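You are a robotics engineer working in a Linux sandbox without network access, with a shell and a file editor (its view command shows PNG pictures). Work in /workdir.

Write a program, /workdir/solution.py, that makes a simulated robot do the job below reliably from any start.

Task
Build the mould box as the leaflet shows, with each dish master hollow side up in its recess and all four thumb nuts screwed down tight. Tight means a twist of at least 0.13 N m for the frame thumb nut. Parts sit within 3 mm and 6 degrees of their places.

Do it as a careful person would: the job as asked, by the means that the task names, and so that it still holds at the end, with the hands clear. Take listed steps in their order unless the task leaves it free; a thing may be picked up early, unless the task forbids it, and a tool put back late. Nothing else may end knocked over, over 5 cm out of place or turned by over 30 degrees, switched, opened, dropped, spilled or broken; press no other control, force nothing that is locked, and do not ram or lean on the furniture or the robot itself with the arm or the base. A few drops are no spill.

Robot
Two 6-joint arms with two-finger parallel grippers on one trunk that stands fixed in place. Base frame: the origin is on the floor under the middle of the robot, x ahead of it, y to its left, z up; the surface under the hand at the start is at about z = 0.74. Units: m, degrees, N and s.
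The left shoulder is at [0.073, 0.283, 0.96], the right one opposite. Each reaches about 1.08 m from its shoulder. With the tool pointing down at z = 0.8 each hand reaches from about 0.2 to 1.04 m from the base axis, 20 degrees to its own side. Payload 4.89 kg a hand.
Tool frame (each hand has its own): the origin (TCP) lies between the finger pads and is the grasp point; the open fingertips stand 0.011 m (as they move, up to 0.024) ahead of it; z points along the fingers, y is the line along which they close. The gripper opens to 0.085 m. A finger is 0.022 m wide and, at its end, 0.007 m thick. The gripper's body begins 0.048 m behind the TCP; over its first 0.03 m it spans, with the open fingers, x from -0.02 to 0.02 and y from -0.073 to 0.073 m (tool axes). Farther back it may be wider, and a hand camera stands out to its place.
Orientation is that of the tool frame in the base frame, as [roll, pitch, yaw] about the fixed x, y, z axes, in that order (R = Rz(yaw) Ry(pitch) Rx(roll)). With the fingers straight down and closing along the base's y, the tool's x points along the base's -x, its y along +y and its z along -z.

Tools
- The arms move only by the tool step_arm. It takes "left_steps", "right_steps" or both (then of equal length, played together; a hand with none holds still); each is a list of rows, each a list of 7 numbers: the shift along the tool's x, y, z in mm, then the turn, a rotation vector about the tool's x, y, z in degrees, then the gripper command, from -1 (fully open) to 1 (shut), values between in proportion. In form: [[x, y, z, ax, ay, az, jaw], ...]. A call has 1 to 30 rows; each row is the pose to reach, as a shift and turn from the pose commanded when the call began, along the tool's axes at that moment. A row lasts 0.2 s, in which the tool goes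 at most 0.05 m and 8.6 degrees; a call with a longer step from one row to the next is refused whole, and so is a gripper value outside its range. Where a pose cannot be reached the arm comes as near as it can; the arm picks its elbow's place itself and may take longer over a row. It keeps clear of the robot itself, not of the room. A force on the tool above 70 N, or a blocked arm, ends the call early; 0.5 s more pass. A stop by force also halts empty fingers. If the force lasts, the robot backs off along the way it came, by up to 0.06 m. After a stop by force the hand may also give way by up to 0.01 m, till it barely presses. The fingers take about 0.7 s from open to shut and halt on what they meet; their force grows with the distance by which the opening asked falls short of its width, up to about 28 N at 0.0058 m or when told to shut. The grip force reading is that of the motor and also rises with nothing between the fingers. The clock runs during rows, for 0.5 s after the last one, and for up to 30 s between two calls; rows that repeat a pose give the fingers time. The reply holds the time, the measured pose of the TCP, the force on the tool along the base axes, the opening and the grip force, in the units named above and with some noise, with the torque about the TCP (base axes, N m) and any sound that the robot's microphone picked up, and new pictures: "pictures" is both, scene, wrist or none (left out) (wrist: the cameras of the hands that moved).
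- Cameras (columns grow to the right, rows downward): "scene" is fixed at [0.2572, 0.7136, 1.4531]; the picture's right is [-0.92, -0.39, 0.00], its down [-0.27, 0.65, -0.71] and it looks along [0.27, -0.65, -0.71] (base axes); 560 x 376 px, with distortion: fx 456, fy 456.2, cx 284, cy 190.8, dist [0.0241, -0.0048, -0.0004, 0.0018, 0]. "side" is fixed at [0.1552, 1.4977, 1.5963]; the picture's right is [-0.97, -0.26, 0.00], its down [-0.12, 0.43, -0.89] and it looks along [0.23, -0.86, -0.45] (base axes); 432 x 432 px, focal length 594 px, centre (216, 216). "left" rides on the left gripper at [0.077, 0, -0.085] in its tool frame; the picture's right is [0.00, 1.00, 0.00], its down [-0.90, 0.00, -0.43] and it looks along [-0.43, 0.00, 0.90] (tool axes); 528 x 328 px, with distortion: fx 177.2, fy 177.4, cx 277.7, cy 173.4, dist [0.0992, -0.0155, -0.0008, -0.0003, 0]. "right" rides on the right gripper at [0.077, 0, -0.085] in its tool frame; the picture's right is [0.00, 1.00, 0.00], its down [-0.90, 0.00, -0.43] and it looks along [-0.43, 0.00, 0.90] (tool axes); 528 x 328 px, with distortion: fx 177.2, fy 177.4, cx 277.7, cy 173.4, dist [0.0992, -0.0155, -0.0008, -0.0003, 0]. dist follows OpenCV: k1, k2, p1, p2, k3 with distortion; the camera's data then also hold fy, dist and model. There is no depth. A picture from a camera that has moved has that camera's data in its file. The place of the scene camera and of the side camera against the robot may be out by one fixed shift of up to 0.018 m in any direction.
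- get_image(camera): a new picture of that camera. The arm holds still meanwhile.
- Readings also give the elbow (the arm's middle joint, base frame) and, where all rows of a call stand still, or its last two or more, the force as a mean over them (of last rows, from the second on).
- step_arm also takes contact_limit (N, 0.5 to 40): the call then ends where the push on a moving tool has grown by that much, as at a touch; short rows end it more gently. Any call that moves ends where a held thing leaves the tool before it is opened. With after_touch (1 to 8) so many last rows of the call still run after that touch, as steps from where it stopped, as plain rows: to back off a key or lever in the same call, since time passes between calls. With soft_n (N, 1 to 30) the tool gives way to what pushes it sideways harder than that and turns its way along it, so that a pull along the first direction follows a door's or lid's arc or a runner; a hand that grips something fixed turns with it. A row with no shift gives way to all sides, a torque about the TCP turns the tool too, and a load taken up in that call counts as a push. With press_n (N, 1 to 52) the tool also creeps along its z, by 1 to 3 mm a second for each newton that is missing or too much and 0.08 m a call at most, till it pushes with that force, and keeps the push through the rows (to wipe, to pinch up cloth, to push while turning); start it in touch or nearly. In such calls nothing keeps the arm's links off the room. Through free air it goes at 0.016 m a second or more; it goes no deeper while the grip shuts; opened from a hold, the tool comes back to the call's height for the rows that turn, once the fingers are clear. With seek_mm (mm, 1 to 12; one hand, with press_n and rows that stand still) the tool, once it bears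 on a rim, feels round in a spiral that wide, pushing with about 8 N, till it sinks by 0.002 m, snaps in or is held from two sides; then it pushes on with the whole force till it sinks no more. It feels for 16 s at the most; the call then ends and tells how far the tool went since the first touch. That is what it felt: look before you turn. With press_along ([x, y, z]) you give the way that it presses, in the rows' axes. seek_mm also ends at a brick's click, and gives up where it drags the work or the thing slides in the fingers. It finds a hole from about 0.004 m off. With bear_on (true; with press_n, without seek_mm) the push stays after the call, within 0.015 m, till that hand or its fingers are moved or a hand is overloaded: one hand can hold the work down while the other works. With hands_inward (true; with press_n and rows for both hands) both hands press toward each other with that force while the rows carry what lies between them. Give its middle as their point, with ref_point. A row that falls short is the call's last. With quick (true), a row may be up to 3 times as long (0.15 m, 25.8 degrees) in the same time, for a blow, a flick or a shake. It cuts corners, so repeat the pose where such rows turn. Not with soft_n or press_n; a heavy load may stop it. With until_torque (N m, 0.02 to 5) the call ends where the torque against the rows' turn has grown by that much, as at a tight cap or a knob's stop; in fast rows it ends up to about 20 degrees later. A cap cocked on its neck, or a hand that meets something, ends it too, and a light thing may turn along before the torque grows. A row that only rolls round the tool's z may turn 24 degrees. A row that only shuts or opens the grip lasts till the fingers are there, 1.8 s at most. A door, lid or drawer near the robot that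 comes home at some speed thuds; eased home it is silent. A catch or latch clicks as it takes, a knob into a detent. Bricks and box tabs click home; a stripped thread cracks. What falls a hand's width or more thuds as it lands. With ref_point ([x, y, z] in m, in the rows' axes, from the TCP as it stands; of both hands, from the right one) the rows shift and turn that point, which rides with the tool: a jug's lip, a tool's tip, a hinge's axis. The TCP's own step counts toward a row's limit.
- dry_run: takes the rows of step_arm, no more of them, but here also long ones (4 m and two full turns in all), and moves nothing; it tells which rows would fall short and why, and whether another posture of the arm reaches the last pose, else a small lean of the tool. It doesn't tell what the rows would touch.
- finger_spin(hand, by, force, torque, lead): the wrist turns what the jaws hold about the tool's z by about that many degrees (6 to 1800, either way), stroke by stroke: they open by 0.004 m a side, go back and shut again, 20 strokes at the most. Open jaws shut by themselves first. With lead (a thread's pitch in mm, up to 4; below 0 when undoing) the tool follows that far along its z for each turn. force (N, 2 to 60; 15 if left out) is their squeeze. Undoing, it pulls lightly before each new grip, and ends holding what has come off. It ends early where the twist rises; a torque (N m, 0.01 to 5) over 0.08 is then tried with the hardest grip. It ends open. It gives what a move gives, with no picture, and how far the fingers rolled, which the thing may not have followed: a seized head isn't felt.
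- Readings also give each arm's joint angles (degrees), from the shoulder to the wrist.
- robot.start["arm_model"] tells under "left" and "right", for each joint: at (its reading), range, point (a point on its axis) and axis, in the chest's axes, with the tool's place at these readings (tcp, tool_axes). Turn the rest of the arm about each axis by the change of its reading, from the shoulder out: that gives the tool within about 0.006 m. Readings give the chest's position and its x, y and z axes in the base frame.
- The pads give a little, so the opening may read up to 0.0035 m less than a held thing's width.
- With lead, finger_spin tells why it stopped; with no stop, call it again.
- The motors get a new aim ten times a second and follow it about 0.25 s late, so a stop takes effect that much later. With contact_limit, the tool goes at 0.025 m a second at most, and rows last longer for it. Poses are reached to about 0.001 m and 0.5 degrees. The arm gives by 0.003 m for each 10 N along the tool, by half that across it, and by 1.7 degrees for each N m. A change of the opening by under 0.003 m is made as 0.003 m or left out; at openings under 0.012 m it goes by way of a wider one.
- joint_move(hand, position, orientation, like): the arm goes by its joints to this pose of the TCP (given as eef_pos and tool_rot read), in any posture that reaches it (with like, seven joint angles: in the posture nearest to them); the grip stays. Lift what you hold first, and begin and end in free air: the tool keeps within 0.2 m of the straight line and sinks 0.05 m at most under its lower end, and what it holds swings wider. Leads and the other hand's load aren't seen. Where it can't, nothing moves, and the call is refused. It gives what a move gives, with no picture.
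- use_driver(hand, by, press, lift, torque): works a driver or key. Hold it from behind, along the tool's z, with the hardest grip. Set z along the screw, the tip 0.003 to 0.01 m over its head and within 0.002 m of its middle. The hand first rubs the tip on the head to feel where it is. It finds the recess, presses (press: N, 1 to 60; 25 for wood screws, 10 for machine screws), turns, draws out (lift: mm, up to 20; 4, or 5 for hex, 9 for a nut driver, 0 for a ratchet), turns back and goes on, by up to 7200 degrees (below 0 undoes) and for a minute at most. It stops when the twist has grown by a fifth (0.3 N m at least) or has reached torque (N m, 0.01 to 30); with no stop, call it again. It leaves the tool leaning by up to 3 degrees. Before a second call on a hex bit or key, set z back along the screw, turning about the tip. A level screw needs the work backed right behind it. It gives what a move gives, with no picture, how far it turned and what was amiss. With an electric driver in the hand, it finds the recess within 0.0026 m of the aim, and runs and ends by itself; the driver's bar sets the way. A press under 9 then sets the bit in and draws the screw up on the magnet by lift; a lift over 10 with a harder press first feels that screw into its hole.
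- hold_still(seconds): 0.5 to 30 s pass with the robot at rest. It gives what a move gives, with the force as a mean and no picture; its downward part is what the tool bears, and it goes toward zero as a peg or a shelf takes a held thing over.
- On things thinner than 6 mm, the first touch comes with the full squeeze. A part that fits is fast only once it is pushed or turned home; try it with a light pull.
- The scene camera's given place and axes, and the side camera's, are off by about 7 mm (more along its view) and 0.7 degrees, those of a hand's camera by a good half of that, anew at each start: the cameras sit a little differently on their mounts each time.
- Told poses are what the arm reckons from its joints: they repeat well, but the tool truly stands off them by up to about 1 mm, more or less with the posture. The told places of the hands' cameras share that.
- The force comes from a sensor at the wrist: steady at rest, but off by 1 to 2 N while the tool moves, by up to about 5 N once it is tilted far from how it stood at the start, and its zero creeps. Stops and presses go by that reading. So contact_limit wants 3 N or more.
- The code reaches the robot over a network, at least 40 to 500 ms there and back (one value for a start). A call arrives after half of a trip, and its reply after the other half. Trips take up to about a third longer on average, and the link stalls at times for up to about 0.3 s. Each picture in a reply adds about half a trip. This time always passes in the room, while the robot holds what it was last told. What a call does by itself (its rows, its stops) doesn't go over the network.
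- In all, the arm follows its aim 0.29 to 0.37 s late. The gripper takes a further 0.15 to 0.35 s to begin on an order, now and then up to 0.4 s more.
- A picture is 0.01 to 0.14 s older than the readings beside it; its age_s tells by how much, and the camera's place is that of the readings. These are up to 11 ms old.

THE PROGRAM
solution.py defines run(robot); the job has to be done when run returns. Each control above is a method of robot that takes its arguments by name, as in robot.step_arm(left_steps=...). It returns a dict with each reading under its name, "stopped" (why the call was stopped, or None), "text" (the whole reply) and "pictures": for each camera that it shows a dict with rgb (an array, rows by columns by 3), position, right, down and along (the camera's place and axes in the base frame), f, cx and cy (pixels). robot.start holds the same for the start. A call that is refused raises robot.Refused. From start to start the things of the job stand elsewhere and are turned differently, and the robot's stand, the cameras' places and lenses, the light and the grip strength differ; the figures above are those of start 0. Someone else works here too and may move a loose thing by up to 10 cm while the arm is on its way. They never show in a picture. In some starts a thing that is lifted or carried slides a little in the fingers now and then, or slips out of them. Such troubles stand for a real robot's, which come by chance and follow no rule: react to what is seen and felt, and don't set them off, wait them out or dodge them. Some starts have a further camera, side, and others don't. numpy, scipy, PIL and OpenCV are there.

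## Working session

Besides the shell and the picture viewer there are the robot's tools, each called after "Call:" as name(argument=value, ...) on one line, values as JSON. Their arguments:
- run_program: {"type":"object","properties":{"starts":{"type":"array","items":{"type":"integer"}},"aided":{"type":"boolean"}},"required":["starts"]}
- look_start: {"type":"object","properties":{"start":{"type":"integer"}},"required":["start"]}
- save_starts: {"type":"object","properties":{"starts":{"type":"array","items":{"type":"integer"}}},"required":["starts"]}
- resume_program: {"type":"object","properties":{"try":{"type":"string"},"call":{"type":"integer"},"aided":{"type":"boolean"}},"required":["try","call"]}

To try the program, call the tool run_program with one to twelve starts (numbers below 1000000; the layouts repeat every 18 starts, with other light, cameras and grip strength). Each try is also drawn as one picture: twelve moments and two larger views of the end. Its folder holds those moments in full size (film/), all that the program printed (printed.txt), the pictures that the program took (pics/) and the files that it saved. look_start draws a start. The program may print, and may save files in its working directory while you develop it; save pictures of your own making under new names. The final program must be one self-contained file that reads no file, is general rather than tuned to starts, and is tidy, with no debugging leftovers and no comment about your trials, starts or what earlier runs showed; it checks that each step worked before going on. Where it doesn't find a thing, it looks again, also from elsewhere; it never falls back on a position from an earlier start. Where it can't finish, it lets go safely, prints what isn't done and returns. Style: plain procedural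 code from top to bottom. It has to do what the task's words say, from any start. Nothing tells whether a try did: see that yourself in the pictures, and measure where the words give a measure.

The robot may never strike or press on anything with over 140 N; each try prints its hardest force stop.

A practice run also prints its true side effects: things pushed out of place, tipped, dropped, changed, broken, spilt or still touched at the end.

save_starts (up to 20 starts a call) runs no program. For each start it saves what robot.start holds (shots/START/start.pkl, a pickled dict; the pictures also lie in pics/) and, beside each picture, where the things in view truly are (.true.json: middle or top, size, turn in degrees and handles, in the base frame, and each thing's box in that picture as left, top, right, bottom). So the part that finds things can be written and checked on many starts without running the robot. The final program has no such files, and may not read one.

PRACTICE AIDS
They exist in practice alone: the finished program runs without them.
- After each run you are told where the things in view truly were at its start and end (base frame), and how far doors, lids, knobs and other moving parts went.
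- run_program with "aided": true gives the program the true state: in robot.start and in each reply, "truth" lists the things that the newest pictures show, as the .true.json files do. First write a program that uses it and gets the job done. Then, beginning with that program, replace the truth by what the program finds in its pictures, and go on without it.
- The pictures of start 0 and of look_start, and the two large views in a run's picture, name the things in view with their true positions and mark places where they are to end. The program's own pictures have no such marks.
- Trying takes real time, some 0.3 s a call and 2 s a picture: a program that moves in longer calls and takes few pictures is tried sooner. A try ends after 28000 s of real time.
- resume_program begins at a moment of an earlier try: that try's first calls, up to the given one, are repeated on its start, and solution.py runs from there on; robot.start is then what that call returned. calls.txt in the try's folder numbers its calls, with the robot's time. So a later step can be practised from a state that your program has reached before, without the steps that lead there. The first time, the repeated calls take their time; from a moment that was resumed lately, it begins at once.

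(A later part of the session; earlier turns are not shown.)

```bash
cd /workdir && cat src/30_motion.py src/40_vision.py
```

```text
# ---------------------------------------------------------------- moving the arms

def command(control, **arguments):
    reply = getattr(world.robot, control)(**arguments)
    world.now.update(reply)
    return reply


def tool(hand):
    axes = Rotation.from_euler("xyz", world.now[hand + "_tool_rot"], degrees=True).as_matrix()
    return make_pose(1000 * np.array(world.now[hand + "_eef_pos"]), axes)


def opening_of(hand):
    return 1000 * world.now[hand + "_gripper_width"]


def force_on(hand):
    return np.array(world.now[hand + "_ft_force"])


def pointing_down(place, heading=0, lean=0):
    """A tool pose; at heading 0 the camera is on the robot's side, and a lean below 0 turns its view toward the robot."""
    return make_pose(place, spin((0, 0, heading)) @ spin((0, -lean, 0)) @ TOOL_DOWN)


def heading_of(pose):
    return yaw_of(pose[:3, :3] @ TOOL_DOWN)


def lean_of(pose):
    return 180 - tilt_of(pose)


def backed(pose, distance):
    return shifted(pose, -distance * pose[:3, 2])


def rows_along(start, stops, pace, turn_pace):
    """Poses from start through the stops, a row apart. The wrist never turns through its back side."""
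    poses = []
    for stop in stops:
        turn = heading_of(stop) - heading_of(start)
        swing = difference(stop, make_pose(start[:3, 3], spin((0, 0, turn)) @ start[:3, :3]))
        count = max(1, int(np.ceil(max(np.linalg.norm(swing[:3]) / pace, (abs(turn) + np.linalg.norm(swing[3:])) / turn_pace))))
        for part in np.arange(1, count + 1) / count:
            axes = spin((0, 0, turn * (part - 1))) @ spin(swing[3:] * part) @ spin((0, 0, turn)) @ start[:3, :3]
            poses.append(make_pose(start[:3, 3] + swing[:3] * part, axes))
        start = stop
    return poses


def as_rows(hand, poses):
    back, jaw = inverse(world.aim[hand]), 1 - 2 * world.opening[hand] / OPEN
    return [[float(value) for value in np.r_[(back @ pose)[:3, 3], spin_of(back @ pose), jaw]] for pose in poses]


def move(hand, *stops, pace=45, turn_pace=8.2, opening=None, rest=0, **options):
    """Takes the tool through the stops. Tells whether it went all the way."""
    if opening is not None:
        world.opening[hand] = float(np.clip(opening, 0, OPEN))
    poses = rows_along(world.aim[hand], stops or [world.aim[hand]], pace, turn_pace)
    poses += poses[-1:] * rest
    while poses:
        batch, poses = poses[:24], poses[24:]
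        reply = command("step_arm", **{hand + "_steps": as_rows(hand, batch)}, **options)
        miss = difference(tool(hand), batch[-1])
        short = reply["stopped"] or np.linalg.norm(miss[:3]) > 6
        world.aim[hand] = tool(hand) if short else nudged(batch[-1], 0.2 * miss * (np.linalg.norm(force_on(hand)) < 3))
        if hand in world.holding and opening_of(hand) < world.holding[hand].grasp.width - 4:
            world.lost_at = tool(hand)[:3, 3]
            raise Trouble(f"the {world.holding.pop(hand).kind} has slipped out of the fingers")
        if short:
            return False
    return True


def overhead(start, goal, load=()):
    """The stops on a way up, across above everything on the table, and down to the goal. Load: corners in the tool frame."""
    corners = np.vstack([*gripper_pieces(20), *gripper_pieces(OPEN), *load])
    hang = max(pose[2, 3] - carry(pose, corners)[:, 2].min() for pose in (start, goal))
    level = max(ABOVE_ALL + hang, min(start[2, 3], goal[2, 3]))
    return [raised(pose, level - pose[2, 3]) for pose in (start, start, goal, goal) if pose[2, 3] < level - 1] + [goal]


def travel(hand, goal):
    load = [carry(plan.held, plan.shape.corners) for holder, plan in world.holding.items() if holder == hand]
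    return move(hand, *overhead(world.aim[hand], goal, load), pace=35 if load else 45, rest=1)


def felt_by(hand):
    command("hold_still", seconds=0.5)
    return force_on(hand)


def steer(hand, *goals, **options):
    """A short, fine move: it makes up for what the tool stands off its aim now."""
    offset = difference(world.aim[hand], tool(hand))
    return move(hand, *(nudged(goal, offset) for goal in goals), **options)


def in_reach(hand, stops):
    rows = as_rows(hand, rows_along(world.aim[hand], stops, 400, 60))
    return "fall short" not in world.robot.dry_run(**{hand + "_steps": rows[:30]})["text"]


# ---------------------------------------------------------------- pictures

def make_view(hand, picture):
    lens = np.array([[picture["f"], 0, picture["cx"]], [0, picture.get("fy", picture["f"]), picture["cy"]], [0, 0, 1]])
    rgb = np.float32(picture["rgb"])
    return SimpleNamespace(hand=hand, tool=tool(hand), opening=opening_of(hand), rgb=rgb, hsv=balanced(rgb), masks={},
                           lens=lens, bend=np.array(picture.get("dist", np.zeros(5)), float))


def look(hand):
    return make_view(hand, command("get_image", camera=hand)["pictures"][hand])


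def told_mount(hand, picture):
    left, _, right = np.linalg.svd(np.column_stack([picture["right"], picture["down"], picture["along"]]))
    return inverse(tool(hand)) @ make_pose(1000 * np.array(picture["position"]), left @ right)


def camera_of(view):
    return view.tool @ world.mount[view.hand]


def project(view, points):
    local = carry(inverse(camera_of(view)), points)
    slope = local[..., :2] / np.maximum(local[..., 2:], 1.0)
    slope /= np.maximum(np.linalg.norm(slope, axis=-1, keepdims=True) / 2.2, 1)
    x, y, square = slope[..., 0], slope[..., 1], (slope ** 2).sum(-1)
    k1, k2, p1, p2, k3 = view.bend
    gain = 1 + square * (k1 + square * (k2 + square * k3))
    u = x * gain + 2 * p1 * x * y + p2 * (square + 2 * x * x)
    v = y * gain + 2 * p2 * x * y + p1 * (square + 2 * y * y)
    return np.stack([view.lens[0, 0] * u + view.lens[0, 2], view.lens[1, 1] * v + view.lens[1, 2]], -1)


def at_level(view, pixels, z):
    """Where the lines of sight through the pixels meet a level plane."""
    slope = cv2.undistortPointsIter(np.reshape(pixels, (-1, 1, 2)).astype(float), view.lens, view.bend, None, None, (3, 20, 1e-6))
    camera = camera_of(view)
    sight = np.c_[slope[:, 0], np.ones(len(slope))] @ camera[:3, :3].T
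    return camera[:3, 3] + sight * ((z - camera[2, 3]) / np.minimum(sight[:, 2:], -1e-3))


def in_picture(view, pixels, border=4):
    return ((pixels > border) & (pixels < np.array(view.rgb.shape[1::-1]) - 1 - border)).all(-1)


def sample(image, pixels, how=cv2.INTER_LINEAR):
    pixels = np.float32(pixels)
    return cv2.remap(image, pixels[..., 0], pixels[..., 1], how, borderMode=cv2.BORDER_REPLICATE)


# ---------------------------------------------------------------- fitting a shape to the edges in pictures

MOUNT_SLACK = (6, 6, 6, 0.5, 0.5, 0.5)
EDGE_TRUST = 0.7


def visible_edges(view, shape, pose, others):
    """The shape's edge points in view: their numbers, pixels, directions across, and whether they stand alone."""
    edges, eye = moved_edges(pose, shape.edges), camera_of(view)[:3, 3]
    sight = eye - edges[:, :3]
    front, other_front = ((sight * edges[:, k:k + 3]).sum(1) > 0 for k in (6, 9))
    pixels = project(view, edges[:, :3])
    index = np.flatnonzero(np.where(edges[:, 12] > 0, front ^ other_front, front | other_front) & in_picture(view, pixels))
    screens = moved_solids(pose, shape.solids, -0.2) + moved_solids(view.tool, gripper_solids(round(view.opening))[:8], world.doubt[view.hand])
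    index = index[~hidden(edges[index, :3], eye, screens + list(others))]
    pixels = pixels[index]
    across = unit(project(view, edges[index, :3] + 0.1 * edges[index, 3:6]) - pixels)[:, ::-1] * (1, -1)
    alone = np.ones(len(index), bool)
    pairs = cKDTree(pixels).query_pairs(3.0, output_type="ndarray")
    for one, other in (pairs.T, pairs.T[::-1]):
        alone[one[abs(((pixels[other] - pixels[one]) * across[one]).sum(1)) > 0.9]] = False
    return index, pixels, across, alone


def match_edges(view, shape, pose, reach, others=()):
    """For each edge point in view, the nearest clear edge of the picture within reach (pixels)."""
    index, pixels, across, alone = visible_edges(view, shape, pose, others)
    offset, strength = np.zeros(len(index)), np.zeros(len(index))
    if len(index):
        steps = np.arange(-reach - 1.5, reach + 1.6, 0.5)
        line = pixels[:, None] + across[:, None] * steps[:, None]
        profile = sum(sample(view.rgb, line + side * across[:, None, ::-1] * (1, -1), cv2.INTER_CUBIC) for side in (-1, 0, 1)) / 3
        slope = 2 * np.linalg.norm(ndimage.gaussian_filter1d(profile, 1.1, axis=1, order=1), axis=2)
        before, middle, after = slope[:, :-2], slope[:, 1:-1], slope[:, 2:]
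        merit = np.sqrt(middle) * np.exp(-(steps[1:-1] / reach) ** 2) * (middle > before) * (middle >= after) * (abs(steps[1:-1]) <= reach)
        pick = np.arange(len(index)), merit.argmax(1)
        bend = np.minimum(before[pick] - 2 * middle[pick] + after[pick], -1e-6)
        offset = steps[1:-1][pick[1]] + (0.25 * (before[pick] - after[pick]) / bend).clip(-0.25, 0.25)
        strength = ((middle[pick] - 2.5) / 8).clip(0, 1) * (merit[pick] > 0)
    return SimpleNamespace(view=view, index=index, points=shape.edges[index, :3], pixels=pixels + across * offset[:, None],
                           across=across, offset=offset, strength=strength, weight=strength * np.where(alone, 1, 0.08))


def solve_pose(matches, pose, guess, slack, scale, mount_guess=None):
    """Brings the matched points onto their edges. Slack tells how far the pose may lie from the guess, axis by axis.
    With a guess for the camera's mount, that is corrected as well."""
    size = 6 if mount_guess is None else 12
    for _ in range(3):
        firm = 1 / np.r_[slack, MOUNT_SLACK][:size] ** 2
        hand = matches[0].view.hand
        lead = difference(guess, pose) if size == 6 else np.r_[difference(guess, pose), difference(mount_guess, world.mount[hand])]
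        normal, pull = np.diag(firm), firm * lead
        for match in matches:
            points = carry(pose, match.points)
            pixels = project(match.view, points)
            miss = ((match.pixels - pixels) * match.across).sum(1)
            gain = np.stack([((project(match.view, points + 0.1 * axis) - pixels) * match.across).sum(1) for axis in np.eye(3)], 1) / 0.1
            rows = np.c_[gain, np.radians(np.cross(points - pose[:3, 3], gain))]
            if size == 12:
                axes, eye = match.view.tool[:3, :3], camera_of(match.view)[:3, 3]
                rows = np.c_[rows, -gain @ axes, -np.radians(np.cross(points - eye, gain)) @ axes]
            weight = match.weight / (1 + (miss / scale) ** 2) * EDGE_TRUST
            normal, pull = normal + rows.T @ (rows * weight[:, None]), pull + rows.T @ (miss * weight)
        change = np.linalg.solve(normal, pull)
        pose = nudged(pose, change[:6])
        if size == 12:
            world.mount[hand] = nudged(world.mount[hand], change[6:])
    return pose


def hits(match):
    return match.strength.clip(0, 0.5) * 2 * np.exp(-match.offset ** 2 / 1.5)


def support(matches):
    """The share of the edge points in view that lie on an edge of the picture."""
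    return sum(hits(match).sum() for match in matches) / (sum(len(match.index) for match in matches) + 10)


def fit(views, shape, guess, slack, reaches=(5, 3, 2, 1.5), others=()):
    """The pose of a shape near the guess that fits the views best, and its support."""
    pose = guess
    for reach in reaches:
        pose = solve_pose([match_edges(view, shape, pose, reach, others) for view in views], pose, guess, slack, reach / 3)
    return pose, support([match_edges(view, shape, pose, 2, others) for view in views])


def best_fit(views, shape, guesses, slack, reaches=(5, 3, 2, 1.5), others=()):
    return max((fit(views, shape, guess, slack, reaches, others) for guess in guesses), key=lambda pair: pair[1])
```

```bash
cd /workdir && cat src/50_find.py src/55_colour.py src/60_things.py src/65_survey.py
```

```text
# ---------------------------------------------------------------- finding the base and the frame

def edge_map(views, z, low, high, cell):
    """The views' edges laid on a level plane. Each cell holds its edge's direction as a doubled angle."""
    x, y = np.meshgrid(np.arange(low[0], high[0], cell), np.arange(low[1], high[1], cell))
    points = np.dstack([x, y, np.full(x.shape, z)])
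    total, weights = np.zeros(x.shape + (2,)), np.zeros(x.shape)
    for view in views:
        pixels = project(view, points)
        clear = in_picture(view, pixels) & (sample(gripper_mask(view), pixels) == 0)
        grey = cv2.GaussianBlur(sample(view.rgb, pixels).mean(2), (0, 0), 0.7)
        down, right = np.gradient(np.log(grey + 20))
        weight = clear / np.linalg.norm(points - camera_of(view)[:3, 3], axis=2) ** 4
        total += np.dstack([right ** 2 - down ** 2, 2 * right * down]) * (weight / (right ** 2 + down ** 2 + 0.03 ** 2))[..., None]
        weights += weight
    return cv2.GaussianBlur(np.float32(total / np.maximum(weights, 1e-15)[..., None]), (0, 0), 1.0)


def covered_by(view, bodies, margin):
    """255 where one of the convex bodies, given by their corners, is in the picture, or within a margin of it."""
    mask = np.zeros(view.rgb.shape[:2], np.uint8)
    for corners in bodies:
        points = np.vstack([a + (corners - a) * part for a in corners for part in (0, 0.25, 0.5)])
        cv2.fillConvexPoly(mask, cv2.convexHull(np.int32(project(view, points).round())), 255)
    return cv2.dilate(mask, cv2.getStructuringElement(cv2.MORPH_ELLIPSE, (2 * margin + 1,) * 2))


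def gripper_mask(view):
    """255 where the gripper may be in the picture."""
    pieces = [carry(view.tool, corners) for corners in gripper_pieces(view.opening)[:7]]
    return covered_by(view, pieces, int(3 * world.doubt[view.hand]))


def flat_candidates(views, shape, z, low, high, yaws):
    """For each yaw, the place in the area at which the shape's top edges match best: (merit, pose), the best first."""
    reach = 80
    cell = max(2.0, np.linalg.norm(shape.corners[:, :2], axis=1).max() / (reach - 1))
    field = edge_map(views, z, np.subtract(low, reach * cell), np.add(high, reach * cell + 1), cell)
    level = shape.corners[:, 2].max()
    top = shape.edges[(abs(shape.edges[:, 2] - level) < 0.01) & (abs(shape.edges[:, 5]) < 0.5)]
    found = []
    for yaw in yaws:
        edges = moved_edges(flat(yaw=yaw), top)
        angle = 2 * np.arctan2(edges[:, 3], -edges[:, 4])
        stencil = np.zeros((2 * reach + 1, 2 * reach + 1, 2), np.float32)
        cells = np.round(edges[:, :2] / cell).astype(int) + reach
        np.add.at(stencil, (cells[:, 1], cells[:, 0]), np.c_[np.cos(angle), np.sin(angle)] / len(top))
        _, merit, _, place = cv2.minMaxLoc(cv2.matchTemplate(field, stencil, cv2.TM_CCORR))
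        found.append((merit, flat(low[0] + place[0] * cell, low[1] + place[1] * cell, z - level, yaw)))
    return sorted(found, key=lambda pair: -pair[0])


def find_flat(views, shape, z, slack, others=(), low=(250, -600), high=(900, 600)):
    """The pose of a level thing whose top is at a known height, somewhere in an area, and its support."""
    yaws = np.arange(-90, 90, 1.5) if shape.sides == 2 else np.arange(-45, 45, 1.5)
    starts = [pose for _, pose in flat_candidates(views, shape, z, low, high, yaws)[:2]]
    turns = (0, 90, 180, 270) if shape.sides == 1 else (0,)
    return best_fit(views, shape, [pose @ flat(yaw=turn) for pose in starts for turn in turns], slack, (7, 5, 3, 2, 1.5), others)


def calibrate(views, base):
    """Finds how a hand's camera really sits on its mount, from views of the base all round. Gives the base's pose."""
    hand, shape = views[0].hand, SHAPES["base"]
    told, matches = world.mount[hand], []
    for view in views:
        yaws = yaw_of(base) + np.arange(-3, 3.1, 1.5)
        rough = flat_candidates([view], shape, base[2, 3], base[:2, 3] - 36, base[:2, 3] + 36, yaws)[0][1]
        pose, backing = fit([view], shape, rough, (5, 5, 10, 2, 2, 3), (8, 5, 3, 2))
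        if backing > 0.3:
            matches.append(match_edges(view, shape, pose, 2))
    if len(matches) < 3:
        raise Trouble("the base is not seen well enough")
    guess, slack = flat(*base[:2, 3], BASE_TOP, yaw_of(base)), (30, 30, 2, 2, 2, 5)
    for scale in (20, 4, 1):
        base = solve_pose(matches, base, guess, slack, scale, told)
    world.doubt[hand] = 2.0
    for reach in (3, 2, 1.5):
        base = solve_pose([match_edges(view, shape, base, reach) for view in views], base, guess, slack, reach / 3, told)
    return base


# ---------------------------------------------------------------- finding the coloured parts

COLOURS = {"red": (-14, 11, 0.30), "orange": (15, 31, 0.45), "brass": (31, 66, 0.36), "yellow": (35, 66, 0.36),
           "green": (95, 150, 0.22), "teal": (158, 198, 0.24), "blue": (206, 240, 0.33), "purple": (250, 295, 0.19)}
COMPASS = polygon(16, 1)
OVER = make_pose(axes=spin((180, 0, 0)))


def balanced(rgb):
    """Hue, saturation and brightness, with the camera's colour cast taken out."""
    smooth = cv2.GaussianBlur(rgb, (0, 0), 0.7)
    gain = np.ones(3, np.float32)
    for limit in (0.25, 0.12):
        hsv = cv2.cvtColor(smooth * gain, cv2.COLOR_RGB2HSV)
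        grey = smooth[(hsv[..., 1] < limit) & (hsv[..., 2] > 70) & (hsv[..., 2] < 245)].sum(0) + 1
        gain = np.float32(grey.mean() / grey)
    return cv2.cvtColor(smooth * gain, cv2.COLOR_RGB2HSV)


def colour_mask(view, colour):
    if colour not in view.masks:
        low, high, pure = COLOURS[colour]
        hue, saturation, brightness = np.moveaxis(view.hsv, 2, 0)
        mask = np.uint8(((hue - low) % 360 < high - low) & (saturation > pure) & (saturation * brightness > 11))
        view.masks[colour] = np.uint8(ndimage.binary_fill_holes(cv2.morphologyEx(mask, cv2.MORPH_CLOSE, np.ones((3, 3)))))
    return view.masks[colour]


def outline_field(view, colour):
    """For each pixel its distance outside the colour's patches, and whether the view is free there."""
    mask = colour_mask(view, colour)
    outside, inside = (cv2.distanceTransform(side, cv2.DIST_L2, 5) for side in (1 - mask, mask))
    distance = cv2.GaussianBlur(np.where(mask, 1 - inside, outside).clip(-99, 99), (0, 0), 0.8)
    return distance, np.float32(gripper_mask(view) == 0)


def fit_outlines(views, shape, places, axes, level, scales=(12, 8, 8, 6, 4, 4, 3, 2, 2, 1.5, 1.5)):
    """Moves many trial poses at once till the shape's outline lies on that of its colour. Gives each one's cost and pose."""
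    fields = [outline_field(view, shape.colour) for view in views]
    for scale in scales:
        corners = places[:, None] + shape.corners @ axes.transpose(0, 2, 1)
        normal, pull, cost = np.diag([0.1, 0.1, 1e6, 1e6, 1e6, 0.01] if level else [0.1] * 3 + [0.01] * 3), 0, 0
        for view, (distance, free) in zip(views, fields):
            rim = np.take_along_axis(corners, (project(view, corners) @ COMPASS.T).argmax(1)[..., None], 1)
            sides = np.roll(rim, 1, 1) - rim
            rim, length = np.hstack([rim + 0.2 * sides, rim + 0.8 * sides]), np.tile(np.linalg.norm(sides, axis=2), 2)
            pixels, part = project(view, rim), length / length.sum(1, keepdims=True) / len(views)
            miss, seen = sample(distance, pixels), sample(free, pixels) * in_picture(view, pixels)
            gain = np.stack([sample(distance, project(view, rim + 0.5 * axis)) - miss for axis in np.eye(3)], -1) / 0.5
            rows = np.concatenate([gain, np.radians(np.cross(rim - places[:, None], gain))], -1)
            loose = np.where(miss > 0, 2.5, 1) * scale
            weighted = (rows * (50 * part * seen / (1 + (miss / loose) ** 2))[..., None]).transpose(0, 2, 1)
            normal, pull = normal + weighted @ rows, pull - weighted @ miss[..., None]
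            cost = cost + (part * (seen * loose ** 2 * np.log1p((miss / loose) ** 2) + 1 - seen)).sum(1)
        change = np.linalg.solve(normal, pull)[..., 0].clip(-12, 12)
        places, axes = places + change[:, :3], spin(change[:, 3:]) @ axes
    return cost, [make_pose(*pair) for pair in zip(places, axes)]


def trial_poses(shape, seed, level):
    """Places and axes about the seed: upright on the table or the mat, or else leaning or on the side."""
    yaws, shifts = np.arange(0, 360 / shape.sides, 20.0), np.r_[[[0, 0, 0]], at_height(polygon(6, 9), 0)]
    if level:
        places = [np.r_[seed[:2], z - shape.corners[:, 2].min()] + shift for z in (TABLE, MAT) for shift in shifts]
        return np.repeat(places, len(yaws), 0), np.array([spin((0, 0, yaw)) for _ in places for yaw in yaws])
    leans = [(20, way) for way in range(0, 360, 90)] + [(lean, way) for lean in (55, 90) for way in range(0, 360, 30)]
    axes = np.array([spin((0, 0, way)) @ spin((0, lean, 0)) @ spin((0, 0, yaw - way * (lean < 45))) for lean, way in leans for yaw in yaws])
    return seed + np.resize(0.7 * shifts, (len(axes), 3)), axes


def gap_between(shape, pose, other):
    """How far apart two poses of a shape are, where its symmetry counts for nothing."""
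    return cKDTree(carry(pose, shape.corners)).query(carry(other, shape.corners))[0].max()


def hollow_side_up(views, shape, pose):
    """The pose, or the same turned over: a dish as its inner rim shows, anything else with its z upward."""
    both = sorted((pose, pose @ OVER), key=tilt_of)
    rims = [[match_edges(view, shape, way, 2) for view in views] for way in both]
    merits = [(support(matches) - 0.4) * sum(len(match.index) for match in matches) for matches in rims]
    return both[int(shape.hollow and merits[1] > merits[0])]


def settled(views, shape, pose, others=()):
    """Fits the pose anew as one that rests on the table or the mat, and level if it nearly is."""
    slack = np.array([3, 3, 3, 8, 8, 8.0])
    upright = pose[:3, abs(pose[2, :3]).argmax()]
    tilt = np.cross(upright * np.sign(upright[2]), UP)
    if np.linalg.norm(tilt) * np.ptp(carry(pose, shape.corners)[:, :2], axis=0).max() < 0.72 * (MAT - TABLE):
        pose, slack[3:5] = nudged(pose, np.r_[0, 0, 0, np.degrees(tilt)]), 0.2
    for level in (TABLE, MAT):
        gap = level - carry(pose, shape.corners)[:, 2].min()
        if abs(gap) < 3.5:
            pose, slack[2] = raised(pose, gap), 0.3
    return fit(views, shape, pose, slack, (2, 1.5), others)


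def best_outlines(views, shape, seed, level, count):
    """So many different poses whose outlines match best."""
    costs, poses = fit_outlines(views, shape, *trial_poses(shape, seed, level), level)
    best = []
    for number in np.argsort(costs):
        if len(best) < count and costs[number] < 2.5 * costs.min() + 0.5 and all(gap_between(shape, poses[number], old) > 3 for old in best):
            best.append(poses[number])
    return best


def find_coloured(views, shape, seed, others=()):
    """The pose of a coloured part near the seed, and a mark for how well its edges and its outline match."""
    level = [fit(views, shape, pose, (3, 3, 0.3, 0.2, 0.2, 10), (3, 2), others)[0] for pose in best_outlines(views, shape, seed, True, 3)]
    tipped = [nudged(level[0], np.r_[0, 0, MAT + 9 - level[0][2, 3], lean, 0]) for lean in polygon(8, 16)] if shape.hollow else []
    free = [fit(views, shape, pose, (3, 3, 3, 10, 10, 10), (4, 3, 2), others)[0] for pose in tipped + best_outlines(views, shape, seed, False, 5)]
    poses, backing = map(np.array, zip(*(settled(views, shape, hollow_side_up(views, shape, pose), others) for pose in level + free)))
    costs = fit_outlines(views, shape, poses[:, :3, 3], poses[:, :3, :3], False, [1.5])[0]
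    afloat = np.array([abs(carry(pose, shape.corners)[:, 2].min() - np.array([TABLE, MAT])).min() > 2 for pose in poses])
    marks = backing - 0.05 * costs - 0.1 * afloat + 0.04 * (abs(poses[:, 2, 2]) > 0.999)
    return poses[marks.argmax()], marks.max()


# ---------------------------------------------------------------- keeping track of the things on the table

SMALL_PARTS = {"round dish": 1, "hexagonal dish": 1, "square dish": 1, "triangular dish": 1, "post": 4, "nut": 4}


def add_thing(kind, pose):
    """A thing that has been built in has a seat: its pose on the base."""
    world.things.append(SimpleNamespace(kind=kind, shape=SHAPES[kind], pose=pose, seat=None))
    return world.things[-1]


def forget(thing):
    world.things = [other for other in world.things if other is not thing]


def things_of(kind):
    return [thing for thing in world.things if thing.kind == kind]


def neighbours(place, radius, but=None):
    return [thing for thing in world.things if thing is not but
            and np.linalg.norm(thing.pose[:2, 3] - place[:2]) < radius + np.linalg.norm(thing.shape.corners[:, :2], axis=1).max()]


def screens_at(place, but=None, radius=70):
    """The solids that may hide something at this place."""
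    return [planes for thing in neighbours(place, radius, but) if thing.kind != "mat"
            for planes in moved_solids(thing.pose, thing.shape.solids, -0.5)]


def clear_views(views, place, others=()):
    """The views that show a place, the nearest first."""
    def shows(view):
        pixel = project(view, place[None])
        return (in_picture(view, pixel, 12)[0] and not sample(gripper_mask(view), pixel[None])[0, 0]
                and not hidden(place[None], camera_of(view)[:3, 3], others)[0])
    return sorted(filter(shows, views), key=lambda view: np.linalg.norm(camera_of(view)[:3, 3] - place))


def colour_share(view, thing):
    """How much of the thing's place in the picture has its colour; None where too little of it can be seen."""
    points = carry(thing.pose, 0.8 * thing.shape.edges[::3, :3])
    pixels = project(view, points)
    seen = in_picture(view, pixels) & (sample(gripper_mask(view), pixels[None])[0] == 0)
    seen &= ~hidden(points, camera_of(view)[:3, 3], screens_at(thing.pose[:3, 3], thing))
    return sample(colour_mask(view, thing.shape.colour), pixels[None, seen]).mean() if seen.mean() > 0.5 else None


def stray_patches(view, kind):
    """The places of the patches that have this kind's colour and about its size, and that no known thing accounts for."""
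    shape, eye = SHAPES[kind], camera_of(view)[:3, 3]
    known = [carry(thing.pose, thing.shape.corners) for thing in world.things if thing.shape.colour or thing.kind in ("rack", "block")]
    free = (covered_by(view, known, 3) | gripper_mask(view)) == 0
    count, _, boxes, middles = cv2.connectedComponentsWithStats(colour_mask(view, shape.colour) & free)
    size, patches = np.ptp(shape.corners, axis=0), []
    for area, middle in zip(boxes[1:, 4], middles[1:]):
        place = at_level(view, middle, MAT + size[2] / 2 - 3)[0]
        on_mat, distance = carry(inverse(world.mat.pose), place), np.linalg.norm(place - eye)
        share = area * (distance / view.lens[0, 0]) ** 2 * (unit(place - eye) @ camera_of(view)[:3, 2]) ** 3 / size[:2].prod()
        if 0.3 < share < (2 if kind == "nut" else 6) and -225 < on_mat[0] < 230 and abs(on_mat[1]) < 560 and distance < 450:
            patches.append((distance, place))
    return patches


def notice(views, but=None):
    """Drops the small parts that the views no longer show, and adds those that they newly show."""
    for thing in world.things:
        if thing.kind in SMALL_PARTS and thing.seat is None and thing is not but:
            near = [view for view in views[-1:] if np.linalg.norm(camera_of(view)[:3, 3] - thing.pose[:3, 3]) < 330]
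            if any(share is not None and share < 0.25 for share in (colour_share(view, thing) for view in near)):
                forget(thing)
    for kind, count in SMALL_PARTS.items():
        tried = []
        while len(things_of(kind)) + sum(plan.kind == kind for plan in world.holding.values()) < count and len(tried) < 12:
            patches = sorted((patch for view in views for patch in stray_patches(view, kind)), key=lambda patch: patch[0])
            seeds = [place for _, place in patches if all(np.linalg.norm(place - old) > 5 for old in tried)]
            if not seeds:
                break
            tried.append(seeds[0])
            others = screens_at(seeds[0])
            shown = clear_views(views, seeds[0], others)[:4]
            if len(shown) > 1:
                pose, mark = find_coloured(shown, SHAPES[kind], seeds[0], others)
                if mark > 0.35 and clearance(carry(pose, 0.6 * SHAPES[kind].corners), others) > 0:
                    add_thing(kind, pose)


def find_panels(views):
    """The dividers and walls that stand in the slots of the rack."""
    for slot in np.arange(-130, 131, 52):
        marks = []
        for kind in ("orange divider", "teal divider", "wall"):
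            shape = SHAPES[kind]
            pose = world.rack.pose @ flat(slot, 0, -12 - shape.corners[:, 2].min(), 90)
            shown, others = clear_views(views, pose[:3, 3] + 20 * UP)[:4], screens_at(pose[:3, 3])
            guesses = [pose @ flat(0, shift) for shift in (-4, 0, 4)]
            pose, backing = best_fit(shown, shape, guesses, (2, 2, 0.3, 0.5, 0.5, 0.5), (3, 2, 1.5), others)
            thing = SimpleNamespace(shape=shape, pose=pose)
            share = np.mean([colour_share(view, thing) or 0 for view in shown]) if shape.colour else 0.3
            marks.append((share, backing, kind, pose))
        _, backing, kind, pose = max(marks, key=lambda mark: mark[0])
        if backing > 0.3:
            add_thing(kind, pose)


# ---------------------------------------------------------------- looking round

SIDE = {"left": 1, "right": -1}


def park(hand):
    if hand not in world.parked:
        travel(hand, pointing_down((400, 430 * SIDE[hand], TABLE + 320)))
        world.parked.add(hand)


def use(hand):
    """Takes the other hand out of the way."""
    park(HANDS[1 - HANDS.index(hand)])
    world.parked.discard(hand)


def view_from(hand, pose):
    use(hand)
    travel(hand, pose)
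    return look(hand)


def aimed_at(hand, target, distance, heading=0, lean=0):
    """The tool pose from which the hand's camera looks at the target."""
    pose = pointing_down((0, 0, 0), heading, lean)
    camera = pose @ world.mount[hand]
    return shifted(pose, target - camera[:3, 3] - distance * camera[:3, 2])


def overview(hand):
    return [view_from(hand, pointing_down((x, 220 * SIDE[hand], TABLE + 250), 0, -5)) for x in (360, 600)]


def views_round_base(hand, base):
    stations = ((0, -15, 270, 30), (-75, -15, 250, 25), (75, -15, 250, 25), (0, 10, 240, -10), (0, -25, 190, 20))
    return [view_from(hand, aimed_at(hand, base[:3, 3] + spin((0, 0, heading)) @ (ahead, 0, 0), distance, heading, lean))
            for heading, lean, distance, ahead in stations]


def sweep(hand, shift=0):
    """Close views over this hand's half of the mat."""
    views = []
    for x, y in ((-90, 60), (-90, 220), (-90, 380), (110, 360), (110, 190)):
        place = carry(world.mat.pose, (x + shift / 2, SIDE[hand] * (y + shift), 165))
        views.append(view_from(hand, pointing_down(np.maximum(place, (NEAREST, -900, 0)), 0, -12)))
    return views


def look_about(hand, place):
    """Looks from three sides at what lies about a place."""
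    world.opening[hand], middle = OPEN, np.array([max(place[0], NEAREST), place[1], TABLE + 190])
    notice([view_from(hand, pointing_down(middle + (0, -heading / 2, 0), heading, -10)) for heading in (-60, 0, 60)])


def search():
    """Looks over the whole mat again."""
    views = []
    for hand in HANDS:
        world.opening[hand] = OPEN
        views += sweep(hand, 30) + overview(hand) + views_round_base(hand, world.base.pose)[1:3]
    notice(views)


def survey():
    views = overview("right") + overview("left")
    base, backing = find_flat(views, SHAPES["base"], BASE_TOP, (10, 10, 3, 1, 1, 3))
    if backing < 0.25:
        raise Trouble("the base is not found")
    found = []
    for hand in HANDS:
        round_base = views_round_base(hand, base)
        found.append(calibrate(round_base, base))
        views += round_base
        if hand == "left":
            world.mat = add_thing("mat", find_flat(views[:4], SHAPES["mat"], MAT, LEVEL)[0])
        views += sweep(hand)
    world.base = add_thing("base", nudged(found[0], difference(found[1], found[0]) / 2))
    frame = add_thing("frame", find_flat(views[:4], SHAPES["frame"], MAT + 20, LEVEL)[0])
    for x, y in CORNERS:
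        add_thing("block", frame.pose @ flat(STUD * x, STUD * y, -4))
    world.rack = add_thing("rack", world.mat.pose @ flat(0, -285, 13))
    find_panels(views)
    notice(views)
```

```bash
cd /workdir && cat src/70_plan.py src/80_handle.py
```

```text
# ---------------------------------------------------------------- choosing a hand and a grasp

LEANS = np.arange(-180, 180, 15.0)


def pinches_of(kind):
    """Where the fingers may close on a part: (spot, heading, width, how far the tips reach past the spot, cost)."""
    sides = SHAPES[kind].sides
    headings = np.arange(0, 360, max(360 / sides, 15)) + 90
    if kind == "triangular dish":
        return [(spin((0, 0, heading)) @ (0, 7, z), heading + turn, 42, 3, abs(z)) for heading in headings for turn in (0, 180) for z in (0, 4, -4)]
    if "dish" in kind:
        width = {4: 40, 6: 44}.get(sides, 46)
        return [((0, 0, z), heading, width, 3, abs(z)) for heading in headings for z in (0, 4, -4)]
    if kind == "post":
        return [((0, 0, z), heading, 26, reach, 8 - reach) for heading in headings for z in (12, -12) for reach in (8, 0)]
    if kind == "nut":
        return [(spin((0, 0, heading)) @ (x, 0, 0), heading, 22, reach, 3 * (3 - reach) + 2 * abs(x))
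                for heading in headings for reach in (3, 1, -1) for x in (0, 4, -4)]
    if kind == "frame":
        return [(spin((0, 0, heading)) @ (x, 88, 0), heading + turn, 24, 11, abs(x) / 5) for heading in headings for turn in (0, 180) for x in (0, 30, -30)]
    return [((x, 0, 15), heading, 6, 8, abs(x) / 5) for heading in (0, 180) for x in (0, 21, -21)]


@cache
def grasps_of(kind):
    grasps = []
    for spot, heading, width, reach, cost in pinches_of(kind):
        for lean in LEANS:
            depth = reach + 4 * abs(np.sin(np.radians(lean))) * (kind != "nut")
            pose = backed(pointing_down(spot, heading, lean), fingertip(width) - depth)
            grasps.append(SimpleNamespace(pose=pose, width=width, cost=cost, straight=lean % 180 == 0))
    return grasps


def same_looking(kind):
    """The turns that leave a part as it was."""
    turns = [flat(yaw=yaw) for yaw in np.arange(0, 360, max(360 / SHAPES[kind].sides, 30))]
    return turns + [turn @ OVER for turn in turns if kind in ("post", "nut", "wall", "frame")]


def strain(hand, poses):
    """How awkward tool poses are for an arm; infinite where it is no use trying."""
    wrist = poses[..., :3, 3] - 220 * poses[..., :3, 2]
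    radius = np.hypot(wrist[..., 0] - 60, wrist[..., 1] - 420 * SIDE[hand])
    lean = np.degrees(np.arccos(np.clip(-poses[..., 2, 2], -1, 1)))
    turn = abs(np.degrees(np.arctan2(-poses[..., 1, 0] - poses[..., 0, 1], poses[..., 1, 1] - poses[..., 0, 0])))
    cost = lean + np.maximum(radius - 760, 0) / 4 + np.maximum(320 - radius, 0) / 4 + turn / 15 + np.maximum(turn - 100, 0) / 2
    cost += np.clip(260 - wrist[..., 0], 0, 30) * abs(poses[..., 0, 1])
    return np.where((lean < 62) & (turn < 140) & (radius < 900) & (radius > 258), cost, np.inf)


def room_for(pose, opening, but=None):
    """The gripper's least distance from the table, the leaflet and the things about it."""
    corners = carry(pose, np.vstack(gripper_pieces(opening)))
    leaflet = solid(np.array([(x + back, y, z) for x, z in ((225, -9), (285, 250)) for back in (0, 150) for y in (-330, 480)]))
    room = min(corners[:, 2].min() - TABLE, clearance(corners, moved_solids(world.mat.pose, [leaflet])) + 10)
    for thing in neighbours(pose[:3, 3], 130, but):
        points = carry(inverse(pose) @ thing.pose, thing.shape.edges[:, :3])
        room = min(room, clearance(corners, moved_solids(thing.pose, thing.shape.solids)),
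                   clearance(points[points[:, 2] < 40], gripper_solids(round(opening))))
    return room


def crowding(room):
    return np.inf if room < 0.8 else 25 * max(0, 1 / room - 1 / 7)


def approach_of(thing, grasp):
    """The opening with which to come down on a part, and how tight it is there."""
    pose = thing.pose @ grasp.pose
    shut = room_for(pose, grasp.width, thing)
    return min((crowding(min(shut, room_for(pose, grasp.width + spare, thing))) + 2 * (16 - spare), grasp.width + spare) for spare in (16, 11, 7))


def plan_move(thing, goals, hands=HANDS, straight=False):
    """The best way to take a part to one of the goals, each a pose and a cost; None if there is no way."""
    grasps = [grasp for grasp in grasps_of(thing.kind) if grasp.straight or not straight]
    poses, queue = np.array([grasp.pose for grasp in grasps]), []
    targets = [(goal, turn, cost) for goal, cost in goals for turn in same_looking(thing.kind)]
    for hand in hands:
        first = strain(hand, thing.pose @ poses) + [grasp.cost for grasp in grasps] + 3 * (hand in world.parked)
        for mishap in world.mishaps:
            first += 25 * (abs(thing.pose @ poses - mishap)[:, :3] * (30, 30, 30, 1) < 5).all((1, 2))
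        for number, (goal, turn, cost) in enumerate(targets):
            costs = first + 1.5 * strain(hand, goal @ turn @ poses) + cost
            queue += [(costs[which], False, hand, which, number) for which in np.flatnonzero(np.isfinite(costs))]
    heapq.heapify(queue)
    approaches, releases, refused = {}, {}, []
    while queue and len(refused) < 40:
        cost, checked, hand, which, number = heapq.heappop(queue)
        grasp, goal = grasps[which], targets[number][0] @ targets[number][1]
        pick, place = thing.pose @ grasp.pose, goal @ grasp.pose
        key = place.round(1).tobytes()
        if not checked:
            if which not in approaches:
                approaches[which] = approach_of(thing, grasp)
            if key not in releases and np.isfinite(approaches[which][0]):
                releases[key] = crowding(min(room_for(place, grasp.width + spare, thing) for spare in (0, 8)))
            if np.isfinite(approaches[which][0]) and np.isfinite(releases[key]):
                heapq.heappush(queue, (cost + approaches[which][0] + releases[key], True, hand, which, number))
        elif not any(hand == who and np.linalg.norm(difference(pose, bad)) < 12 for who, bad in refused for pose in (pick, place)):
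            use(hand)
            way_in = overhead(world.aim[hand], backed(pick, 70)) + [pick]
            if not in_reach(hand, way_in):
                refused.append((hand, pick))
            elif not in_reach(hand, way_in + overhead(pick, place)):
                refused.append((hand, place))
            else:
                return SimpleNamespace(hand=hand, grasp=grasp, opening=approaches[which][1], goal=goal, target=targets[number], cost=cost)
    return None


def resting_places(shape, pose):
    """Free spots on the mat that suit both arms, with the part upright, or on its side if it has to be turned over."""
    lies = make_pose(axes=spin((0, 90 * (shape.hollow and tilt_of(pose) > 110), 0)))
    size, spots = np.linalg.norm(shape.corners[:, :2], axis=1).max(), []
    for x in np.arange(-130, 131, 20):
        for y in np.arange(-180, 361, 20):
            place = carry(world.mat.pose, (x, y, 0))
            solids = [planes for other in neighbours(place, 90) if other.kind != "mat" for planes in moved_solids(other.pose, other.shape.solids)]
            room = clearance(place + np.outer((7, 16), UP), solids) - size
            cost = max(strain(hand, pointing_down(place)) for hand in HANDS) + 2 * max(0, 50 - room)
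            if room > 15 and np.isfinite(cost):
                spots.append((cost + np.linalg.norm(place - pose[:3, 3]) / 40, tuple(place)))
    lowest = carry(lies, shape.corners)[:, 2].min()
    yaws = np.arange(0, 360 if tilt_of(lies) else max(360 / shape.sides, 30), 30)
    return [(flat(*place[:2], MAT - lowest, yaw) @ lies, cost) for cost, place in sorted(spots)[:9:4] for yaw in yaws]


# ---------------------------------------------------------------- picking up and setting down

PANELS = ("orange divider", "teal divider", "wall")
FIRM, LOOSE = (1.5, 0.4, 0.05, 0.05, 0.05, 0.2), (3, 0.4, 3, 0.2, 6, 0.3)


def refit(thing, views):
    """Measures a loose thing anew. Tells whether it is still there."""
    others = screens_at(thing.pose[:3, 3], thing)
    if thing.kind in SMALL_PARTS:
        pose, mark = find_coloured(views, thing.shape, thing.pose[:3, 3], others)
    else:
        guesses = [thing.pose @ flat(*shift) for shift in ((0, 0), (0, 3), (0, -3), (4, 0), (-4, 0))]
        pose, mark = best_fit(views, thing.shape, guesses, (3, 3, 0.03, 0.02, 0.02, 1), (4, 3, 2, 1.5), others)
    note("refit", thing, pose, mark)
    if mark > 0.4:
        thing.pose = min((pose @ turn for turn in same_looking(thing.kind)), key=lambda way: np.linalg.norm(difference(way, thing.pose)[3:]))
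    return mark > 0.4


def standoff(pose):
    """The pose backed off till the fingertips are above anything that may stand on the table."""
    return backed(pose, max(40, (MAT + 85 - pose[2, 3]) / -pose[2, 2]))


def side_view(hand, thing, pose):
    """A second view of a thing, from well beside the one that the given tool pose has."""
    eye, place = (pose @ world.mount[hand])[:3, 3], (max(thing.pose[0, 3], NEAREST), thing.pose[1, 3], ABOVE_ALL + 25)
    stations = [pointing_down(place, heading) for heading in range(-90, 91, 30)]
    return view_from(hand, min(stations, key=lambda station: strain(hand, station) + crowding(room_for(station, OPEN) - 10)
                               - min(np.linalg.norm((station @ world.mount[hand])[:2, 3] - eye[:2]), 120) / 3))


def pick_up(thing, goals, straight=False):
    """Takes a part so that it can go to one of the goals. Gives the plan, or None if there is no way."""
    plan = plan_move(thing, goals, straight=straight)
    if plan is None:
        return None
    hand = plan.hand
    world.opening[hand] = OPEN
    views = [side_view(hand, thing, standoff(thing.pose @ plan.grasp.pose))]
    for _ in range(3):
        over = standoff(thing.pose @ plan.grasp.pose)
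        views.append(view_from(hand, over))
        if not refit(thing, views[:1] + views[-1:]):
            forget(thing)
            look_about(hand, thing.pose[:3, 3])
            raise Trouble(f"the {thing.kind} is not where it was")
        notice(views, thing)
        plan = plan_move(thing, goals, [hand], straight)
        if plan is None:
            return None
        if np.linalg.norm(difference(standoff(thing.pose @ plan.grasp.pose), over)) < 35:
            break
    grip = thing.pose @ plan.grasp.pose
    move(hand, standoff(grip), pace=12, opening=plan.opening, rest=3)
    if not steer(hand, backed(grip, 25), grip, pace=5, contact_limit=6):
        move(hand, standoff(grip), pace=15)
        world.mishaps.append(grip)
        raise Trouble(f"the fingers met something on the way to the {thing.kind}")
    plan.kind, plan.shape, plan.source = thing.kind, thing.shape, thing.pose
    close_on(plan, thing.pose)
    forget(thing)
    move(hand, raised(world.aim[hand], 20), pace=7)
    return plan


def view_in_hand(hand):
    """The hand's view, and the same in the tool's own frame."""
    view = look(hand)
    return view, SimpleNamespace(**{**vars(view), "tool": np.eye(4)})


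def agreement(view, shape, pose):
    """Like support, but the edges across the picture count as much as those along it."""
    match = match_edges(view, shape, pose, 2)
    return np.mean([(hits(match) * share).sum() / (share.sum() + 1) for share in (match.across ** 2).T])


def close_on(plan, pose, shifts=(0,)):
    """Grips the part that has this pose, and notes how it looks in the fingers."""
    hand, centred = plan.hand, inverse(plan.grasp.pose)
    move(hand, opening=0)
    if abs(opening_of(hand) - plan.grasp.width + 0.5) > 3:
        note("missed", plan)
        world.mishaps.append(world.aim[hand])
        let_go(hand, plan.opening)
        raise Trouble(f"the grip missed the {plan.kind}")
    guess = nudged(centred, difference(inverse(tool(hand)) @ pose, centred) * (1, 0, 1, 0, 1, 0))
    inside = view_in_hand(hand)[1]
    fits = [fit([inside], plan.shape, shifted(guess, (shift, 0, 0)), FIRM, (3, 2, 1.5))[0] for shift in shifts]
    plan.held = plan.gripped = max(fits, key=lambda held: agreement(inside, plan.shape, held))
    plan.seeming, plan.slid = fit([inside], plan.shape, plan.held, LOOSE, (2, 1.5))[0], False
    note("gripped", plan, guess, agreement(inside, plan.shape, plan.held))
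    world.holding[hand] = plan


def let_go(hand, opening):
    world.holding.pop(hand, None)
    move(hand, opening=opening)
    move(hand, backed(world.aim[hand], 30), pace=8)
    move(hand, standoff(world.aim[hand]), pace=20, rest=1)


def measure_hold(plan):
    """Finds how the part sits in the fingers: as it was gripped, unless it now looks otherwise. Gives the view."""
    view, inside = view_in_hand(plan.hand)
    slides = [make_pose((x, 0, z), spin((0, turn, 0))) @ plan.seeming for x in (0, -4, 4) for z in (0, 5, 10) for turn in (0, -7, 7)]
    fits = [fit([inside], plan.shape, guess, LOOSE, (4, 3, 2, 1.5))[0] for guess in slides]
    marks = [agreement(inside, plan.shape, pose) for pose in fits]
    seeming = fits[np.argmax(marks)]
    change, gain = difference(seeming, plan.seeming), max(marks) - agreement(inside, plan.shape, plan.seeming)
    slid = gain > 0.12 and np.linalg.norm(change[[0, 2, 4]]) > 2
    if slid:
        plan.gripped, plan.seeming, plan.slid = nudged(plan.gripped, change), seeming, True
    plan.held = fit([inside], plan.shape, plan.gripped, FIRM, (2, 1.5))[0]
    note("hold", plan, slid, change, gain, max(marks))
    return view


def lower_to_touch(plan, place):
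    travel(plan.hand, raised(place, 30))
    steer(plan.hand, raised(place, -12), pace=4, contact_limit=3)


def set_down(plan, goal):
    travel(plan.hand, raised(goal @ inverse(plan.held), 30))
    measure_hold(plan)
    lower_to_touch(plan, goal @ inverse(plan.held))
    add_thing(plan.kind, raised(tool(plan.hand) @ plan.held, goal[2, 3] - (tool(plan.hand) @ plan.held)[2, 3]))
    let_go(plan.hand, plan.grasp.width + 10)


def put_aside(plan):
    """Sets a small part down on a free spot, and any other where it came from."""
    hand, goals = plan.hand, []
    if plan.kind in SMALL_PARTS:
        now = tool(hand) @ plan.held
        goals = [(goal @ turn, cost) for goal, cost in resting_places(plan.shape, now) for turn in same_looking(plan.kind)]
        goals = sorted((cost + strain(hand, goal @ inverse(plan.held)), number, goal) for number, (goal, cost) in enumerate(goals))
    fitting = (goal for _, _, goal in goals[:40] if room_for(goal @ inverse(plan.held), plan.grasp.width + 10) > 1
               and in_reach(hand, overhead(world.aim[hand], goal @ inverse(plan.held))))
    set_down(plan, next(fitting, plan.source))


def grip_afresh(plan):
    """Stands a panel on the rack's top between the loosened fingers, so that it comes level, and grips it again."""
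    slot = carry(inverse(world.rack.pose), plan.source[:3, 3])[0]
    stand = shifted(plan.source, 12 * UP - 16 * np.sign(slot) * world.rack.pose[:3, 0])
    place = stand @ plan.grasp.pose
    lower_to_touch(plan, place)
    del world.holding[plan.hand]
    move(plan.hand, opening=13)
    steer(plan.hand, place, pace=3, contact_limit=6)
    close_on(plan, stand, range(-10, 11, 2))
    move(plan.hand, raised(world.aim[plan.hand], 20), pace=7)
```

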